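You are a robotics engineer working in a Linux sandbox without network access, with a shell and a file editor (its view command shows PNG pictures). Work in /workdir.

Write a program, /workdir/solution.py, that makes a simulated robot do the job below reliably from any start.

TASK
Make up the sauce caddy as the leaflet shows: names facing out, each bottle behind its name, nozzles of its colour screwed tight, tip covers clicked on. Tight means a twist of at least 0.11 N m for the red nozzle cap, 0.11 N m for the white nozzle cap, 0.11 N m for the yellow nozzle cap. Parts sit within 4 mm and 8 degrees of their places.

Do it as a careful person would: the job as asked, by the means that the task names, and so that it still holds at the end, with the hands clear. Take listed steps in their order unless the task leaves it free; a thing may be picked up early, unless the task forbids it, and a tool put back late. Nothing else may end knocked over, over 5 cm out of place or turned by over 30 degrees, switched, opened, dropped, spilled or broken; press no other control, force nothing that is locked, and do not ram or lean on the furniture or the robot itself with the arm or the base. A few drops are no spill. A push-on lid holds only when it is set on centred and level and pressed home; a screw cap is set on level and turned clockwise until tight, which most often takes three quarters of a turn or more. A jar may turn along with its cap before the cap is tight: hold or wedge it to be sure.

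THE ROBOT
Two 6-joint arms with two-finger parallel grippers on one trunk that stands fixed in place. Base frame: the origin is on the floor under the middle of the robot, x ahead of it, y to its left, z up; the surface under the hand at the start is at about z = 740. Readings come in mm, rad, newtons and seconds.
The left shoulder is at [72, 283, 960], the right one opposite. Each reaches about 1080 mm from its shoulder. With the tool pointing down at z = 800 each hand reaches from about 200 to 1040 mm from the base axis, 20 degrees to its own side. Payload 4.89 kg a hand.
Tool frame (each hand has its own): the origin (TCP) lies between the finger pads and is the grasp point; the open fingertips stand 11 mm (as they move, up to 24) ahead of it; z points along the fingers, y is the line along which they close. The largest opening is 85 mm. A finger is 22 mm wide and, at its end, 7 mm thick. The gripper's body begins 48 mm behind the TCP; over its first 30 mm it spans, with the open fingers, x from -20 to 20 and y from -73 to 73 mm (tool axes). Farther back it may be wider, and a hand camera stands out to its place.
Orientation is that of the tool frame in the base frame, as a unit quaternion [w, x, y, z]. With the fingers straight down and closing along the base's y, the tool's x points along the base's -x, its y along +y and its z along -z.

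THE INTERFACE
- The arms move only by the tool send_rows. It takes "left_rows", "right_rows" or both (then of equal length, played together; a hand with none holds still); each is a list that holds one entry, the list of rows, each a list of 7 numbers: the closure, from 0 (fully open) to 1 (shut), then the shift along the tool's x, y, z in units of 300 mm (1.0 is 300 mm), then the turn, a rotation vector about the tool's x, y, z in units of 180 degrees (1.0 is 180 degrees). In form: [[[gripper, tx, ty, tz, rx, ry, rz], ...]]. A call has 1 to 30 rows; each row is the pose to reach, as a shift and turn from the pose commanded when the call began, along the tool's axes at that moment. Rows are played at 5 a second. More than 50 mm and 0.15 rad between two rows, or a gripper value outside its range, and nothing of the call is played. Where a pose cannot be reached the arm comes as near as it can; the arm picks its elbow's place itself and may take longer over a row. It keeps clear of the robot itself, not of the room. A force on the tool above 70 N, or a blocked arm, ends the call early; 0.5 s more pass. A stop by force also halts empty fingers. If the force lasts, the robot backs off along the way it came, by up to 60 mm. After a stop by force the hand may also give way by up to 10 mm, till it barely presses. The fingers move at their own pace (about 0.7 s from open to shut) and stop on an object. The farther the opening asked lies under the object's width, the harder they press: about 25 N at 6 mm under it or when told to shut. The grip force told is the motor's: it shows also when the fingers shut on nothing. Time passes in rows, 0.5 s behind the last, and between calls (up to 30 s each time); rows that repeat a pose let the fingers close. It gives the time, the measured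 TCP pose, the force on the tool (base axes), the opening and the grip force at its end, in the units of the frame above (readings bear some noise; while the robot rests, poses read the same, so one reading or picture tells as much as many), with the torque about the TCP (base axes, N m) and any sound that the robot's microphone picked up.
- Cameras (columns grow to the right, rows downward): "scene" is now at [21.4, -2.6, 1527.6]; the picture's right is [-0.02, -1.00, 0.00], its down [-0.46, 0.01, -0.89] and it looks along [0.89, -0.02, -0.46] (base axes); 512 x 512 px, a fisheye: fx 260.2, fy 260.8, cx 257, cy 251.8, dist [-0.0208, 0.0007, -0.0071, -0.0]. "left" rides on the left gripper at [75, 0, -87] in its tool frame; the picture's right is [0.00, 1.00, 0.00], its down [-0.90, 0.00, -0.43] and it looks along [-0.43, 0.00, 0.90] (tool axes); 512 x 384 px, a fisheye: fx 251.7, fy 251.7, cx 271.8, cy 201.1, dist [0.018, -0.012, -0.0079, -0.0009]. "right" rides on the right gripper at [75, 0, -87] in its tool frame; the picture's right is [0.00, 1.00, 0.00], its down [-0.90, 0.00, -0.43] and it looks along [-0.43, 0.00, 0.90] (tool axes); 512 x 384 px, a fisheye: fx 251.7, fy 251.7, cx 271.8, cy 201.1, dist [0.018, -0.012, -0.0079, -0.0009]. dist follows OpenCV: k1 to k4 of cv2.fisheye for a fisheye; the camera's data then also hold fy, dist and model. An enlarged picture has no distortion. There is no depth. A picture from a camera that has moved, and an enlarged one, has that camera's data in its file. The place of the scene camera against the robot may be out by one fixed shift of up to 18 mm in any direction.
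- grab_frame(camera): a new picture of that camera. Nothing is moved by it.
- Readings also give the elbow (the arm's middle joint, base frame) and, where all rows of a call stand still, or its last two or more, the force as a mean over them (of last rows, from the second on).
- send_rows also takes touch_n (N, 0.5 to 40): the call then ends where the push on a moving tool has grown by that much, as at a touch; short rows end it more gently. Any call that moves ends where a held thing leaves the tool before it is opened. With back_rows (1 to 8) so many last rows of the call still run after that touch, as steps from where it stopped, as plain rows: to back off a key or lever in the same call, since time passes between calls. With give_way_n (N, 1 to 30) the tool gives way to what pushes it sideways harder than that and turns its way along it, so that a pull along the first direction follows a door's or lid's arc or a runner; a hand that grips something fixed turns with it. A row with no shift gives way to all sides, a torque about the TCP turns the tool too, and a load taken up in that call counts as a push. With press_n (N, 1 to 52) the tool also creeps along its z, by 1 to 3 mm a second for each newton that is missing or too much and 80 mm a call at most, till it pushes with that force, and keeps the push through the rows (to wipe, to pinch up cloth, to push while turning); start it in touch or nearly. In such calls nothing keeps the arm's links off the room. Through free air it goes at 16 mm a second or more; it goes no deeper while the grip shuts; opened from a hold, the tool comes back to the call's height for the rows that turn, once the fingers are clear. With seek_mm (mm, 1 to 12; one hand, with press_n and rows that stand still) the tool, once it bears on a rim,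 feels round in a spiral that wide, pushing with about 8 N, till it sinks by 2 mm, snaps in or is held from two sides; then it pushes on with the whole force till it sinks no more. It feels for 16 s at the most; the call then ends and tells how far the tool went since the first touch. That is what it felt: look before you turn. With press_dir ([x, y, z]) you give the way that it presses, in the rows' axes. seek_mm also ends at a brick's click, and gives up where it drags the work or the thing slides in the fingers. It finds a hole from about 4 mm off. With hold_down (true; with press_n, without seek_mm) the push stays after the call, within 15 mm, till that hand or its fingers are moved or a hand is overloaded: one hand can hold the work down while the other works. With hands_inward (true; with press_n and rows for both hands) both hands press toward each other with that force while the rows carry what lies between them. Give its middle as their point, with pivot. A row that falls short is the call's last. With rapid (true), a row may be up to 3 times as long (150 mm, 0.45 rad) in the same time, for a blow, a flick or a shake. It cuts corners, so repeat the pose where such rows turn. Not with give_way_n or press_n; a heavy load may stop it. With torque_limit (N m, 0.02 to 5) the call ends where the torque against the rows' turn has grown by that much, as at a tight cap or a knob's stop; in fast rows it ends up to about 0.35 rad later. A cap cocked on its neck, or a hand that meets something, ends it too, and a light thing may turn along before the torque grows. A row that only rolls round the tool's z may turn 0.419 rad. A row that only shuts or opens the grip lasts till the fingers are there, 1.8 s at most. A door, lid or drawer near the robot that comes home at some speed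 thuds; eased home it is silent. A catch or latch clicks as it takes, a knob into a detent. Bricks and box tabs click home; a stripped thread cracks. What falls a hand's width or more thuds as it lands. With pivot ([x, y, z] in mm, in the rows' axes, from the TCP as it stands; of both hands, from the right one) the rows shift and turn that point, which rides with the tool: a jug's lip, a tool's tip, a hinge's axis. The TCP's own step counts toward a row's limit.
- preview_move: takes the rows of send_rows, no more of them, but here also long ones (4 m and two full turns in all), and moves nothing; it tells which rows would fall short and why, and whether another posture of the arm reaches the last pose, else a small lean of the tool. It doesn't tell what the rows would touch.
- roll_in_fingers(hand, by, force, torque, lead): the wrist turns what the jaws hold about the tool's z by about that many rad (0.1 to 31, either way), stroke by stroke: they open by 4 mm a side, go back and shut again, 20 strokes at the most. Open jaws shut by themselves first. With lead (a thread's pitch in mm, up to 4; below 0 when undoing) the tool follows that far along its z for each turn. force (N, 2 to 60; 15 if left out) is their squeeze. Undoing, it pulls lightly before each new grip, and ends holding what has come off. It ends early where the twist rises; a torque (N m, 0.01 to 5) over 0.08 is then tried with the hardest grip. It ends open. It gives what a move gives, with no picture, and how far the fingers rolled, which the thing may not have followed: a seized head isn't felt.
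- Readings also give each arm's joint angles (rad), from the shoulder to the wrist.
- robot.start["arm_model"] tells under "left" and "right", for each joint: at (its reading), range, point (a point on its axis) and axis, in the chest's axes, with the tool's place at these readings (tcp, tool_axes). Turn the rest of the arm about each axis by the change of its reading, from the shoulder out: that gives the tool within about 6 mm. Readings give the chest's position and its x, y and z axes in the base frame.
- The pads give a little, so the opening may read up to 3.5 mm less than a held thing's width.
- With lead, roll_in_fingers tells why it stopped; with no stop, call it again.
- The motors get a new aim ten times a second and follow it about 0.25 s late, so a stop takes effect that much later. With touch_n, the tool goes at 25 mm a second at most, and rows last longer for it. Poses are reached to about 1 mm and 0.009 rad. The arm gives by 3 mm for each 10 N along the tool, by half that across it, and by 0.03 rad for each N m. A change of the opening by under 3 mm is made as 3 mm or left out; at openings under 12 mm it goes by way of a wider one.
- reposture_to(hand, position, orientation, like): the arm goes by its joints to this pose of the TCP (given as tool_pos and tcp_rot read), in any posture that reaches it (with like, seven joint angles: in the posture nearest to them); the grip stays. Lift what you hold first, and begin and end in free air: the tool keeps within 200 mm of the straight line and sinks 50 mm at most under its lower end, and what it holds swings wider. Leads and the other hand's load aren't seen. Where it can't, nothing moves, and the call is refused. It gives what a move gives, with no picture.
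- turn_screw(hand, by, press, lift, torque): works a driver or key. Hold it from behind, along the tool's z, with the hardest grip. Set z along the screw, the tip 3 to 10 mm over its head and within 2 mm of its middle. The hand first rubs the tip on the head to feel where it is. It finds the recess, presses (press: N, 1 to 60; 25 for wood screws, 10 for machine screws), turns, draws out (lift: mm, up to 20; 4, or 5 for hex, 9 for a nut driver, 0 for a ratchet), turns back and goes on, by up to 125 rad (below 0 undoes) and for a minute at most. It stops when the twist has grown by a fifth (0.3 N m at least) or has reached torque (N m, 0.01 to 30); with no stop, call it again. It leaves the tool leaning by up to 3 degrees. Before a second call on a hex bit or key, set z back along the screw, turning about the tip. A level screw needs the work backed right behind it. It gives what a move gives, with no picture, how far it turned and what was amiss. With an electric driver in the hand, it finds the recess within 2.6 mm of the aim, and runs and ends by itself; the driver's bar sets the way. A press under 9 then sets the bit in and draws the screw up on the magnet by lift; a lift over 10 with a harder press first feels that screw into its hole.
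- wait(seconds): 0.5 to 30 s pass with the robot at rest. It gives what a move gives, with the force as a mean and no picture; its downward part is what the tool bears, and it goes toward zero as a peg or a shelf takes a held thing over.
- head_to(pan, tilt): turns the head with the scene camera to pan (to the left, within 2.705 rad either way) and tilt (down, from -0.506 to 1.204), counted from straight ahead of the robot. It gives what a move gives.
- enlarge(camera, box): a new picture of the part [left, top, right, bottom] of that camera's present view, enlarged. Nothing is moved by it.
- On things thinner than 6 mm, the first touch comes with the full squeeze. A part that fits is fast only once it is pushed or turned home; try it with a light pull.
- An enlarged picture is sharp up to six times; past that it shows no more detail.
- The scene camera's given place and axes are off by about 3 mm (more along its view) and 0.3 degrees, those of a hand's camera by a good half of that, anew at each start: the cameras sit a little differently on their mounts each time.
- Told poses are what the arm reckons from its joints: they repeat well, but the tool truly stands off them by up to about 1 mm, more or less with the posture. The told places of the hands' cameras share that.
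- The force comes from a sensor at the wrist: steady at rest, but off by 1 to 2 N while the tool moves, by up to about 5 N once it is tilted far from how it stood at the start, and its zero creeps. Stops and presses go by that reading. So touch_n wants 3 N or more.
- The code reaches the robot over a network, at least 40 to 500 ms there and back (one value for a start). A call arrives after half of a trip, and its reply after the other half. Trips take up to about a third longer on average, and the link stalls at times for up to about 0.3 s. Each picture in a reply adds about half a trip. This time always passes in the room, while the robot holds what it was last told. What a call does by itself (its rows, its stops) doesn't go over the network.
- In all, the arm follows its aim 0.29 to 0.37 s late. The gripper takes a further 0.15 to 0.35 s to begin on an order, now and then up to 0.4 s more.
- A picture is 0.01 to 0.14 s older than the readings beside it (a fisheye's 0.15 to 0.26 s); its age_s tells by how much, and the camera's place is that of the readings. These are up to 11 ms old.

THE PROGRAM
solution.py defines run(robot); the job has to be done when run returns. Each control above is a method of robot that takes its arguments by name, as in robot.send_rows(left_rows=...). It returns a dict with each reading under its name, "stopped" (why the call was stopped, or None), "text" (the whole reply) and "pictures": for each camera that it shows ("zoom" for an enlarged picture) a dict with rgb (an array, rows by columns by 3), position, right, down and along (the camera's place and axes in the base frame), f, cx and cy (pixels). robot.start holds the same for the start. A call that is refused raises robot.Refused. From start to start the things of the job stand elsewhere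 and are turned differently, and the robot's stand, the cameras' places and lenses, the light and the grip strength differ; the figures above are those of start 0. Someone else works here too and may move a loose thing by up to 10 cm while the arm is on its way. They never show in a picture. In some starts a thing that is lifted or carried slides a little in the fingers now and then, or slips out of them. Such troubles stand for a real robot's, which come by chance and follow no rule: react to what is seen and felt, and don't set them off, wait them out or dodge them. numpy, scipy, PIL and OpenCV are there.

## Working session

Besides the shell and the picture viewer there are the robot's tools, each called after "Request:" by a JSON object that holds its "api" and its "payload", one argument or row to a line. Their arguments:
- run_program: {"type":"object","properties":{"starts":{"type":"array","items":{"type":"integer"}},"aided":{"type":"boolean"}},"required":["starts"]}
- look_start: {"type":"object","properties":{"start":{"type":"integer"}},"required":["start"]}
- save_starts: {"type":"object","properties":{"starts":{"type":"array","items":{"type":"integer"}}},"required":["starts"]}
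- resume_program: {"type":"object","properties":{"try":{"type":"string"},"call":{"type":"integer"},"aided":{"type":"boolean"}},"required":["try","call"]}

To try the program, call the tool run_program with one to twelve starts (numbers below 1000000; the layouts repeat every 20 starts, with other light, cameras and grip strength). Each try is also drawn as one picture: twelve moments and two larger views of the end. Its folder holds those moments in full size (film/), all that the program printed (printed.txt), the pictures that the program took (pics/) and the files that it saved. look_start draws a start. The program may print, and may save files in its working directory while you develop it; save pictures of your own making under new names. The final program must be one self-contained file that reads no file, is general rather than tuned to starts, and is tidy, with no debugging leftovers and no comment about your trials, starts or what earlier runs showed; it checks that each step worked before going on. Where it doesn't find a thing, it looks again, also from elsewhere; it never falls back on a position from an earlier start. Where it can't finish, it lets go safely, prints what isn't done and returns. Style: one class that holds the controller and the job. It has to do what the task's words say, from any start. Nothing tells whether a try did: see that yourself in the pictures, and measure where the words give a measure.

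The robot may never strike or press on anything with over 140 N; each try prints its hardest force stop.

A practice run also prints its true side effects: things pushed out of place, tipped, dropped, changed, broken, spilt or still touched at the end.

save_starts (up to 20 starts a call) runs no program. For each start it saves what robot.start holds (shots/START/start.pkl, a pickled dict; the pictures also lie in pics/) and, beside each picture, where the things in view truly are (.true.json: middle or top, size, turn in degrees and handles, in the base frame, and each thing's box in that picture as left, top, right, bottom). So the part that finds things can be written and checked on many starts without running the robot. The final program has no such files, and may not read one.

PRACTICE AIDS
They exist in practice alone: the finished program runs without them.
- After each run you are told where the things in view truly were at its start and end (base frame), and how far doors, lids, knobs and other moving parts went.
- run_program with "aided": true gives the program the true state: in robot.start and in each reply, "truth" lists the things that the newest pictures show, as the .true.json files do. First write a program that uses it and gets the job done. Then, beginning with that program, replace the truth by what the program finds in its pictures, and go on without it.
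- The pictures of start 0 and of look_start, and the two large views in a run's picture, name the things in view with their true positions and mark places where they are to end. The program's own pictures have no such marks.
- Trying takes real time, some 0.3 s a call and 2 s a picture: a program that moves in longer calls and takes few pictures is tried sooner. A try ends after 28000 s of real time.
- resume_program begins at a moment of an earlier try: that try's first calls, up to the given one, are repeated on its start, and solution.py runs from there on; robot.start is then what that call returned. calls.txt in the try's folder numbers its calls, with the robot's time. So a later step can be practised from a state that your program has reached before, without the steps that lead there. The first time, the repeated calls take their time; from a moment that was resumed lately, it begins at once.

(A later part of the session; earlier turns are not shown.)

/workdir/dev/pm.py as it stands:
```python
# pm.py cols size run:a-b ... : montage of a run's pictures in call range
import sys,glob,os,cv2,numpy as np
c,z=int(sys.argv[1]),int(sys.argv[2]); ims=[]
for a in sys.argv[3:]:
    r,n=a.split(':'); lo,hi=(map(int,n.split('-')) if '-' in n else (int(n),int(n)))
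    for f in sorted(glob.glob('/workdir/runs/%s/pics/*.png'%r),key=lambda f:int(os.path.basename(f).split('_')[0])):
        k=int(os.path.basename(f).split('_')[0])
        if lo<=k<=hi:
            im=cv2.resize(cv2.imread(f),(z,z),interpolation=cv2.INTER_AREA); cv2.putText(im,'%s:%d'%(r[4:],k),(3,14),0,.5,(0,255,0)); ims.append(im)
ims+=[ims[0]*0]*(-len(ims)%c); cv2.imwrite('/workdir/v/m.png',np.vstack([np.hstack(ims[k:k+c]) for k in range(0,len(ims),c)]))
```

Request:
{"api": "run_program", "payload": {
  "starts": [72,73,74,75,76,77,78,79,80,81,82,83]
}}

```text
start 72: the program ran to its end; ended at 1018 s after 466 calls; force stops 0; side effects: none; picture: runs/027_start72/film.png
truly, at the start (base frame, mm): sauce caddy middle [620.0, 47.0, 764.0], turned 175.0 degrees; name strip middle [849.0, -284.0, 775.0], turned -105.0 degrees; red sauce bottle middle [641.0, 469.0, 811.0], turned 85.0 degrees; white sauce bottle middle [644.0, 168.0, 811.0], turned 78.0 degrees; yellow sauce bottle middle [770.0, 343.0, 811.0], turned -118.0 degrees; red nozzle cap middle [522.0, -153.0, 763.0], turned -167.0 degrees; red tip cover middle [745.0, -367.0, 747.0], turned -29.0 degrees; white nozzle cap middle [662.0, -412.0, 763.0], turned -31.0 degrees; white tip cover middle [703.0, -160.0, 747.0], turned 147.0 degrees; yellow nozzle cap middle [581.0, -232.0, 763.0], turned 94.0 degrees; yellow tip cover middle [627.0, -290.0, 749.0], turned -85.0 degrees
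truly, at the end (base frame, mm): sauce caddy middle [620.0, 45.0, 764.0], turned 174.0 degrees; name strip middle [624.0, 82.0, 776.0], turned 174.0 degrees; red sauce bottle middle [692.0, 33.0, 820.0], turned 39.0 degrees; white sauce bottle middle [619.0, 40.0, 820.0], turned 64.0 degrees; yellow sauce bottle middle [548.0, 47.0, 820.0], turned -144.0 degrees; red nozzle cap middle [692.0, 33.0, 901.0], turned 11.0 degrees; red tip cover middle [692.0, 33.0, 924.0], turned -114.0 degrees; white nozzle cap middle [619.0, 40.0, 901.0], turned -145.0 degrees; white tip cover middle [619.0, 40.0, 924.0], turned -127.0 degrees; yellow nozzle cap middle [548.0, 47.0, 901.0], turned -92.0 degrees; yellow tip cover middle [548.0, 47.0, 924.0], turned -51.0 degrees
Trouble: the white cap slipped.
Trouble: the red cover did not click on.
The caddy is made up.

start 73: the program ran to its end; ended at 880 s after 371 calls; force stops 0; side effects: none; picture: runs/027_start73/film.png
truly, at the start (base frame, mm): sauce caddy middle [632.0, -62.0, 764.0], turned -100.0 degrees; name strip middle [799.0, -290.0, 775.0], turned -79.0 degrees; red sauce bottle middle [650.0, 358.0, 811.0], turned -100.0 degrees; white sauce bottle middle [625.0, 132.0, 811.0], turned -90.0 degrees; yellow sauce bottle middle [660.0, 223.0, 811.0], turned -60.0 degrees; red nozzle cap middle [778.0, -91.0, 763.0], turned 16.0 degrees; red tip cover middle [647.0, -314.0, 747.0], turned 156.0 degrees; white nozzle cap middle [602.0, -487.0, 763.0], turned 5.0 degrees; white tip cover middle [689.0, -211.0, 749.0], turned -115.0 degrees; yellow nozzle cap middle [625.0, -225.0, 763.0], turned -20.0 degrees; yellow tip cover middle [780.0, -422.0, 747.0], turned -23.0 degrees;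 drying rest middle [799.0, -290.0, 753.0], turned -79.0 degrees
truly, at the end (base frame, mm): sauce caddy middle [633.0, -62.0, 764.0], turned -100.0 degrees; name strip middle [595.0, -56.0, 776.0], turned -100.0 degrees; red sauce bottle middle [652.0, 8.0, 820.0], turned -131.0 degrees; white sauce bottle middle [638.0, -63.0, 820.0], turned -81.0 degrees; yellow sauce bottle middle [626.0, -133.0, 820.0], turned -111.0 degrees; red nozzle cap middle [652.0, 8.0, 901.0], turned -168.0 degrees; red tip cover middle [652.0, 8.0, 924.0], turned -159.0 degrees; white nozzle cap middle [638.0, -63.0, 901.0], turned -154.0 degrees; white tip cover middle [638.0, -63.0, 924.0], turned -95.0 degrees; yellow nozzle cap middle [626.0, -133.0, 901.0], turned 55.0 degrees; yellow tip cover middle [626.0, -133.0, 924.0], turned 179.0 degrees
The caddy is made up.

start 74: the program ran to its end; ended at 829 s after 376 calls; force stops 0; side effects: none; picture: runs/027_start74/film.png
truly, at the start (base frame, mm): sauce caddy middle [767.0, -122.0, 764.0], turned -163.0 degrees; name strip middle [924.0, -332.0, 775.0], turned -86.0 degrees; red sauce bottle middle [895.0, 263.0, 811.0], turned -88.0 degrees; white sauce bottle middle [769.0, 7.0, 811.0], turned -52.0 degrees; yellow sauce bottle middle [910.0, 150.0, 811.0], turned -58.0 degrees; red nozzle cap middle [778.0, -562.0, 763.0], turned -31.0 degrees; red tip cover middle [866.0, -517.0, 747.0], turned -69.0 degrees; white nozzle cap middle [772.0, -345.0, 763.0], turned -169.0 degrees; white tip cover middle [848.0, -303.0, 747.0], turned 12.0 degrees; yellow nozzle cap middle [780.0, -261.0, 763.0], turned -155.0 degrees; yellow tip cover middle [864.0, -418.0, 749.0], turned -75.0 degrees
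truly, at the end (base frame, mm): sauce caddy middle [768.0, -124.0, 764.0], turned -163.0 degrees; name strip middle [756.0, -88.0, 776.0], turned -163.0 degrees; red sauce bottle middle [838.0, -109.0, 820.0], turned -122.0 degrees; white sauce bottle middle [769.0, -129.0, 820.0], turned -56.0 degrees; yellow sauce bottle middle [700.0, -150.0, 820.0], turned -75.0 degrees; red nozzle cap middle [838.0, -109.0, 901.0], turned 160.0 degrees; red tip cover middle [838.0, -109.0, 924.0], turned -112.0 degrees; white nozzle cap middle [769.0, -129.0, 901.0], turned 4.0 degrees; white tip cover middle [769.0, -129.0, 924.0], turned -75.0 degrees; yellow nozzle cap middle [700.0, -150.0, 901.0], turned 17.0 degrees; yellow tip cover middle [700.0, -150.0, 924.0], turned -49.0 degrees
The caddy is made up.

start 75: the program ran to its end; ended at 804 s after 377 calls; force stops 0; side effects: none; picture: runs/027_start75/film.png
truly, at the start (base frame, mm): sauce caddy middle [628.0, -70.0, 764.0], turned -89.0 degrees; name strip middle [764.0, -385.0, 775.0], turned -86.0 degrees; red sauce bottle middle [525.0, 203.0, 811.0], turned -174.0 degrees; white sauce bottle middle [728.0, 10.0, 811.0], turned -111.0 degrees; yellow sauce bottle middle [704.0, 202.0, 811.0], turned 148.0 degrees; red nozzle cap middle [556.0, -453.0, 763.0], turned -99.0 degrees; red tip cover middle [596.0, -369.0, 747.0], turned -168.0 degrees; white nozzle cap middle [490.0, -225.0, 763.0], turned 20.0 degrees; white tip cover middle [707.0, -217.0, 747.0], turned -33.0 degrees; yellow nozzle cap middle [502.0, -104.0, 763.0], turned -177.0 degrees; yellow tip cover middle [576.0, -290.0, 749.0], turned -119.0 degrees; drying rest middle [764.0, -385.0, 753.0], turned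 -86.0 degrees; leaflet middle [1017.0, -418.0, 873.0], turned -93.0 degrees
truly, at the end (base frame, mm): sauce caddy middle [629.0, -70.0, 764.0], turned -89.0 degrees; name strip middle [592.0, -70.0, 776.0], turned -89.0 degrees; red sauce bottle middle [632.0, 2.0, 820.0], turned 166.0 degrees; white sauce bottle middle [635.0, -69.0, 820.0], turned -140.0 degrees; yellow sauce bottle middle [634.0, -141.0, 820.0], turned 108.0 degrees; red nozzle cap middle [632.0, 2.0, 901.0], turned 107.0 degrees; red tip cover middle [632.0, 3.0, 924.0], turned -157.0 degrees; white nozzle cap middle [635.0, -69.0, 901.0], turned -160.0 degrees; white tip cover middle [634.0, -69.0, 924.0], turned -158.0 degrees; yellow nozzle cap middle [634.0, -141.0, 901.0], turned -12.0 degrees; yellow tip cover middle [634.0, -141.0, 924.0], turned -109.0 degrees
The caddy is made up.

start 76: the program ran to its end; ended at 932 s after 401 calls; force stops 0; side effects: none; picture: runs/027_start76/film.png
truly, at the start (base frame, mm): sauce caddy middle [482.0, 72.0, 764.0], turned 5.0 degrees; name strip middle [718.0, -182.0, 775.0], turned -93.0 degrees; red sauce bottle middle [478.0, 400.0, 811.0], turned 76.0 degrees; white sauce bottle middle [667.0, 75.0, 811.0], turned 57.0 degrees; yellow sauce bottle middle [655.0, 263.0, 811.0], turned -79.0 degrees; red nozzle cap middle [554.0, -186.0, 763.0], turned -4.0 degrees; red tip cover middle [644.0, -341.0, 747.0], turned -90.0 degrees; white nozzle cap middle [552.0, -416.0, 763.0], turned 114.0 degrees; white tip cover middle [679.0, -58.0, 749.0], turned -96.0 degrees; yellow nozzle cap middle [436.0, 172.0, 763.0], turned 46.0 degrees; yellow tip cover middle [510.0, -114.0, 747.0], turned -2.0 degrees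; drying rest middle [718.0, -182.0, 753.0], turned -93.0 degrees; leaflet middle [899.0, -198.0, 873.0], turned -86.0 degrees
truly, at the end (base frame, mm): sauce caddy middle [482.0, 73.0, 764.0], turned 5.0 degrees; name strip middle [485.0, 36.0, 776.0], turned 5.0 degrees; red sauce bottle middle [410.0, 73.0, 820.0], turned 32.0 degrees; white sauce bottle middle [483.0, 79.0, 820.0], turned 53.0 degrees; yellow sauce bottle middle [553.0, 83.0, 820.0], turned -103.0 degrees; red nozzle cap middle [410.0, 73.0, 901.0], turned 172.0 degrees; red tip cover middle [410.0, 73.0, 924.0], turned -8.0 degrees; white nozzle cap middle [483.0, 79.0, 901.0], turned -66.0 degrees; white tip cover middle [483.0, 79.0, 924.0], turned -81.0 degrees; yellow nozzle cap middle [553.0, 83.0, 901.0], turned -98.0 degrees; yellow tip cover middle [553.0, 83.0, 924.0], turned -107.0 degrees
Trouble: the right arm fell short.
Trouble: the red cover is not where it was.
The caddy is made up.

start 77: the program ran to its end; ended at 809 s after 391 calls; force stops 0; side effects: none; picture: runs/027_start77/film.png
truly, at the start (base frame, mm): sauce caddy middle [822.0, -70.0, 764.0], turned -84.0 degrees; name strip middle [909.0, -346.0, 775.0], turned -87.0 degrees; red sauce bottle middle [895.0, 293.0, 811.0], turned -98.0 degrees; white sauce bottle middle [810.0, 169.0, 811.0], turned -177.0 degrees; yellow sauce bottle middle [905.0, 181.0, 811.0], turned -125.0 degrees; red nozzle cap middle [985.0, -148.0, 763.0], turned 147.0 degrees; red tip cover middle [811.0, -415.0, 747.0], turned 130.0 degrees; white nozzle cap middle [635.0, -167.0, 763.0], turned -58.0 degrees; white tip cover middle [817.0, -266.0, 747.0], turned -103.0 degrees; yellow nozzle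 cap middle [720.0, -181.0, 763.0], turned 157.0 degrees; yellow tip cover middle [720.0, -234.0, 749.0], turned -55.0 degrees; drying rest middle [909.0, -346.0, 753.0], turned -87.0 degrees
truly, at the end (base frame, mm): sauce caddy middle [824.0, -69.0, 764.0], turned -85.0 degrees; name strip middle [787.0, -74.0, 776.0], turned -85.0 degrees; red sauce bottle middle [821.0, 3.0, 820.0], turned -123.0 degrees; white sauce bottle middle [829.0, -68.0, 820.0], turned 138.0 degrees; yellow sauce bottle middle [837.0, -140.0, 820.0], turned 179.0 degrees; red nozzle cap middle [821.0, 3.0, 901.0], turned -77.0 degrees; red tip cover middle [821.0, 3.0, 924.0], turned -166.0 degrees; white nozzle cap middle [829.0, -68.0, 901.0], turned 106.0 degrees; white tip cover middle [829.0, -68.0, 924.0], turned -176.0 degrees; yellow nozzle cap middle [837.0, -140.0, 901.0], turned -78.0 degrees; yellow tip cover middle [837.0, -140.0, 924.0], turned -53.0 degrees
The caddy is made up.

start 78: the program ran to its end; ended at 1063 s after 452 calls; force stops 0; side effects: none; picture: runs/027_start78/film.png
truly, at the start (base frame, mm): sauce caddy middle [803.0, -12.0, 764.0], turned -94.0 degrees; name strip middle [907.0, -275.0, 775.0], turned -93.0 degrees; red sauce bottle middle [662.0, 324.0, 811.0], turned -1.0 degrees; white sauce bottle middle [726.0, 162.0, 811.0], turned 2.0 degrees; yellow sauce bottle middle [713.0, 245.0, 811.0], turned 115.0 degrees; red nozzle cap middle [649.0, -247.0, 763.0], turned 128.0 degrees; red tip cover middle [820.0, -377.0, 747.0], turned -142.0 degrees; white nozzle cap middle [768.0, -310.0, 763.0], turned -45.0 degrees; white tip cover middle [783.0, -195.0, 747.0], turned -70.0 degrees; yellow nozzle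 cap middle [947.0, 99.0, 763.0], turned -27.0 degrees; yellow tip cover middle [840.0, -212.0, 747.0], turned -50.0 degrees; drying rest middle [907.0, -275.0, 753.0], turned -93.0 degrees
truly, at the end (base frame, mm): sauce caddy middle [804.0, -12.0, 764.0], turned -94.0 degrees; name strip middle [766.0, -10.0, 776.0], turned -94.0 degrees; red sauce bottle middle [814.0, 60.0, 820.0], turned -16.0 degrees; white sauce bottle middle [810.0, -12.0, 820.0], turned -23.0 degrees; yellow sauce bottle middle [804.0, -83.0, 820.0], turned 51.0 degrees; red nozzle cap middle [814.0, 60.0, 901.0], turned -35.0 degrees; red tip cover middle [814.0, 60.0, 924.0], turned -146.0 degrees; white nozzle cap middle [810.0, -12.0, 901.0], turned -166.0 degrees; white tip cover middle [810.0, -12.0, 924.0], turned -163.0 degrees; yellow nozzle cap middle [804.0, -83.0, 901.0], turned 118.0 degrees; yellow tip cover middle [804.0, -83.0, 924.0], turned -155.0 degrees
Trouble: the red cap is not where it was.
Trouble: the white cap slipped.
The caddy is made up.

start 79: the program ran to its end; ended at 940 s after 406 calls; force stops 0; side effects: none; picture: runs/027_start79/film.png
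truly, at the start (base frame, mm): sauce caddy middle [635.0, -12.0, 764.0], turned -15.0 degrees; name strip middle [771.0, -288.0, 775.0], turned -98.0 degrees; red sauce bottle middle [674.0, 415.0, 811.0], turned 8.0 degrees; white sauce bottle middle [667.0, 141.0, 811.0], turned -125.0 degrees; yellow sauce bottle middle [768.0, 196.0, 811.0], turned -87.0 degrees; red nozzle cap middle [553.0, -414.0, 763.0], turned -12.0 degrees; red tip cover middle [610.0, -308.0, 749.0], turned -66.0 degrees; white nozzle cap middle [690.0, -470.0, 763.0], turned 173.0 degrees; white tip cover middle [698.0, -138.0, 747.0], turned -32.0 degrees; yellow nozzle cap middle [841.0, -146.0, 763.0], turned 95.0 degrees; yellow tip cover middle [705.0, -284.0, 747.0], turned 62.0 degrees; drying rest middle [771.0, -288.0, 753.0], turned -98.0 degrees; leaflet middle [966.0, -419.0, 873.0], turned -78.0 degrees
truly, at the end (base frame, mm): sauce caddy middle [635.0, -12.0, 764.0], turned -15.0 degrees; name strip middle [625.0, -48.0, 776.0], turned -15.0 degrees; red sauce bottle middle [567.0, 11.0, 820.0], turned -27.0 degrees; white sauce bottle middle [636.0, -6.0, 820.0], turned -141.0 degrees; yellow sauce bottle middle [705.0, -26.0, 820.0], turned -103.0 degrees; red nozzle cap middle [567.0, 11.0, 901.0], turned -161.0 degrees; red tip cover middle [567.0, 11.0, 924.0], turned -41.0 degrees; white nozzle cap middle [636.0, -6.0, 901.0], turned 15.0 degrees; white tip cover middle [636.0, -6.0, 924.0], turned -124.0 degrees; yellow nozzle cap middle [705.0, -26.0, 901.0], turned -74.0 degrees; yellow tip cover middle [705.0, -26.0, 924.0], turned -126.0 degrees
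The caddy is made up.

start 80: the program ran to its end; ended at 903 s after 390 calls; force stops 0; side effects: none; picture: runs/027_start80/film.png
truly, at the start (base frame, mm): sauce caddy middle [645.0, 13.0, 764.0], turned 104.0 degrees; name strip middle [761.0, -265.0, 775.0], turned -90.0 degrees; red sauce bottle middle [534.0, 394.0, 811.0], turned 9.0 degrees; white sauce bottle middle [514.0, 145.0, 811.0], turned -60.0 degrees; yellow sauce bottle middle [606.0, 227.0, 811.0], turned -88.0 degrees; red nozzle cap middle [828.0, -220.0, 763.0], turned 165.0 degrees; red tip cover middle [619.0, -336.0, 747.0], turned -99.0 degrees; white nozzle cap middle [468.0, -283.0, 763.0], turned 70.0 degrees; white tip cover middle [607.0, -186.0, 749.0], turned -63.0 degrees; yellow nozzle cap middle [627.0, -444.0, 763.0], turned -140.0 degrees; yellow tip cover middle [566.0, -264.0, 747.0], turned 87.0 degrees; drying rest middle [761.0, -265.0, 753.0], turned -90.0 degrees; leaflet middle [987.0, -292.0, 873.0], turned -95.0 degrees
truly, at the end (base frame, mm): sauce caddy middle [644.0, 13.0, 764.0], turned 103.0 degrees; name strip middle [681.0, 22.0, 776.0], turned 103.0 degrees; red sauce bottle middle [656.0, -58.0, 820.0], turned -28.0 degrees; white sauce bottle middle [640.0, 12.0, 820.0], turned -77.0 degrees; yellow sauce bottle middle [624.0, 83.0, 820.0], turned -115.0 degrees; red nozzle cap middle [656.0, -58.0, 901.0], turned 18.0 degrees; red tip cover middle [656.0, -58.0, 924.0], turned -168.0 degrees; white nozzle cap middle [640.0, 12.0, 901.0], turned -105.0 degrees; white tip cover middle [640.0, 12.0, 924.0], turned -50.0 degrees; yellow nozzle cap middle [624.0, 83.0, 901.0], turned 72.0 degrees; yellow tip cover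 middle [624.0, 83.0, 924.0], turned -146.0 degrees
The caddy is made up.

start 81: the program ran to its end; ended at 960 s after 395 calls; force stops 0; side effects: none; picture: runs/027_start81/film.png
truly, at the start (base frame, mm): sauce caddy middle [721.0, -146.0, 764.0], turned 92.0 degrees; name strip middle [800.0, -347.0, 775.0], turned -91.0 degrees; red sauce bottle middle [819.0, 242.0, 811.0], turned -141.0 degrees; white sauce bottle middle [768.0, 103.0, 811.0], turned -53.0 degrees; yellow sauce bottle middle [593.0, 173.0, 811.0], turned -60.0 degrees; red nozzle cap middle [591.0, -145.0, 763.0], turned 180.0 degrees; red tip cover middle [752.0, -536.0, 747.0], turned -21.0 degrees; white nozzle cap middle [634.0, -374.0, 763.0], turned -48.0 degrees; white tip cover middle [656.0, -296.0, 747.0], turned -125.0 degrees; yellow nozzle cap middle [567.0, -19.0, 763.0], turned 118.0 degrees; yellow tip cover middle [723.0, -430.0, 747.0], turned -113.0 degrees; drying rest middle [800.0, -347.0, 753.0], turned -91.0 degrees
truly, at the end (base frame, mm): sauce caddy middle [721.0, -147.0, 764.0], turned 91.0 degrees; name strip middle [758.0, -146.0, 776.0], turned 91.0 degrees; red sauce bottle middle [718.0, -219.0, 820.0], turned 180.0 degrees; white sauce bottle middle [717.0, -148.0, 820.0], turned -92.0 degrees; yellow sauce bottle middle [715.0, -74.0, 820.0], turned -49.0 degrees; red nozzle cap middle [718.0, -219.0, 901.0], turned -25.0 degrees; red tip cover middle [718.0, -219.0, 924.0], turned 179.0 degrees; white nozzle cap middle [716.0, -148.0, 901.0], turned 141.0 degrees; white tip cover middle [716.0, -148.0, 924.0], turned -180.0 degrees; yellow nozzle cap middle [715.0, -74.0, 901.0], turned -95.0 degrees; yellow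 tip cover middle [715.0, -74.0, 924.0], turned -157.0 degrees
The caddy is made up.

start 82: the program ran to its end; ended at 848 s after 379 calls; force stops 0; side effects: none; picture: runs/027_start82/film.png
truly, at the start (base frame, mm): sauce caddy middle [622.0, -74.0, 764.0], turned -80.0 degrees; name strip middle [759.0, -326.0, 775.0], turned -96.0 degrees; red sauce bottle middle [500.0, 344.0, 811.0], turned 36.0 degrees; white sauce bottle middle [750.0, 102.0, 811.0], turned 7.0 degrees; yellow sauce bottle middle [598.0, 277.0, 811.0], turned -111.0 degrees; red nozzle cap middle [483.0, -236.0, 763.0], turned -45.0 degrees; red tip cover middle [733.0, -472.0, 747.0], turned 21.0 degrees; white nozzle cap middle [742.0, -113.0, 763.0], turned 4.0 degrees; white tip cover middle [767.0, -195.0, 747.0], turned -139.0 degrees; yellow nozzle cap middle [597.0, -310.0, 763.0], turned -98.0 degrees; yellow tip cover middle [675.0, -293.0, 749.0], turned -107.0 degrees; drying rest middle [759.0, -326.0, 753.0], turned -96.0 degrees
truly, at the end (base frame, mm): sauce caddy middle [623.0, -74.0, 764.0], turned -80.0 degrees; name strip middle [586.0, -81.0, 776.0], turned -80.0 degrees; red sauce bottle middle [615.0, -3.0, 820.0], turned -4.0 degrees; white sauce bottle middle [627.0, -73.0, 820.0], turned -24.0 degrees; yellow sauce bottle middle [640.0, -143.0, 820.0], turned -152.0 degrees; red nozzle cap middle [615.0, -3.0, 901.0], turned 132.0 degrees; red tip cover middle [615.0, -3.0, 924.0], turned -149.0 degrees; white nozzle cap middle [627.0, -73.0, 901.0], turned 73.0 degrees; white tip cover middle [627.0, -73.0, 924.0], turned -169.0 degrees; yellow nozzle cap middle [640.0, -143.0, 901.0], turned 78.0 degrees; yellow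 tip cover middle [640.0, -143.0, 924.0], turned -96.0 degrees
The caddy is made up.

start 83: the program ran to its end; ended at 949 s after 376 calls; force stops 0; side effects: none; picture: runs/027_start83/film.png
truly, at the start (base frame, mm): sauce caddy middle [626.0, -2.0, 764.0], turned -94.0 degrees; name strip middle [711.0, -317.0, 775.0], turned -89.0 degrees; red sauce bottle middle [606.0, 443.0, 811.0], turned 31.0 degrees; white sauce bottle middle [477.0, 114.0, 811.0], turned 0.0 degrees; yellow sauce bottle middle [744.0, 308.0, 811.0], turned -96.0 degrees; red nozzle cap middle [439.0, -397.0, 763.0], turned -45.0 degrees; red tip cover middle [522.0, -376.0, 747.0], turned -63.0 degrees; white nozzle cap middle [437.0, -7.0, 763.0], turned 31.0 degrees; white tip cover middle [572.0, -194.0, 747.0], turned -54.0 degrees; yellow nozzle cap middle [783.0, -191.0, 763.0], turned 135.0 degrees; yellow tip cover middle [651.0, -276.0, 747.0], turned -96.0 degrees; drying rest middle [711.0, -317.0, 753.0], turned -89.0 degrees; leaflet middle [985.0, -181.0, 873.0], turned -90.0 degrees
truly, at the end (base frame, mm): sauce caddy middle [628.0, -2.0, 764.0], turned -94.0 degrees; name strip middle [591.0, 0.0, 776.0], turned -94.0 degrees; red sauce bottle middle [638.0, 71.0, 820.0], turned -14.0 degrees; white sauce bottle middle [633.0, -2.0, 820.0], turned 6.0 degrees; yellow sauce bottle middle [627.0, -75.0, 820.0], turned -150.0 degrees; red nozzle cap middle [638.0, 71.0, 901.0], turned 165.0 degrees; red tip cover middle [638.0, 71.0, 924.0], turned -156.0 degrees; white nozzle cap middle [633.0, -2.0, 901.0], turned -173.0 degrees; white tip cover middle [633.0, -2.0, 924.0], turned -152.0 degrees; yellow nozzle cap middle [627.0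, -75.0, 901.0], turned -54.0 degrees; yellow tip cover middle [627.0, -75.0, 924.0], turned -165.0 degrees
The caddy is made up.
```

```bash
cd /workdir; ls runs/027_start72/film; python dev/pm.py 5 340 027_start72:395-480
```

```text
00_0s.png
01_66s.png
02_94s.png
03_133s.png
04_165s.png
05_239s.png
06_318s.png
07_450s.png
08_556s.png
09_764s.png
10_892s.png
11_1018s.png
```

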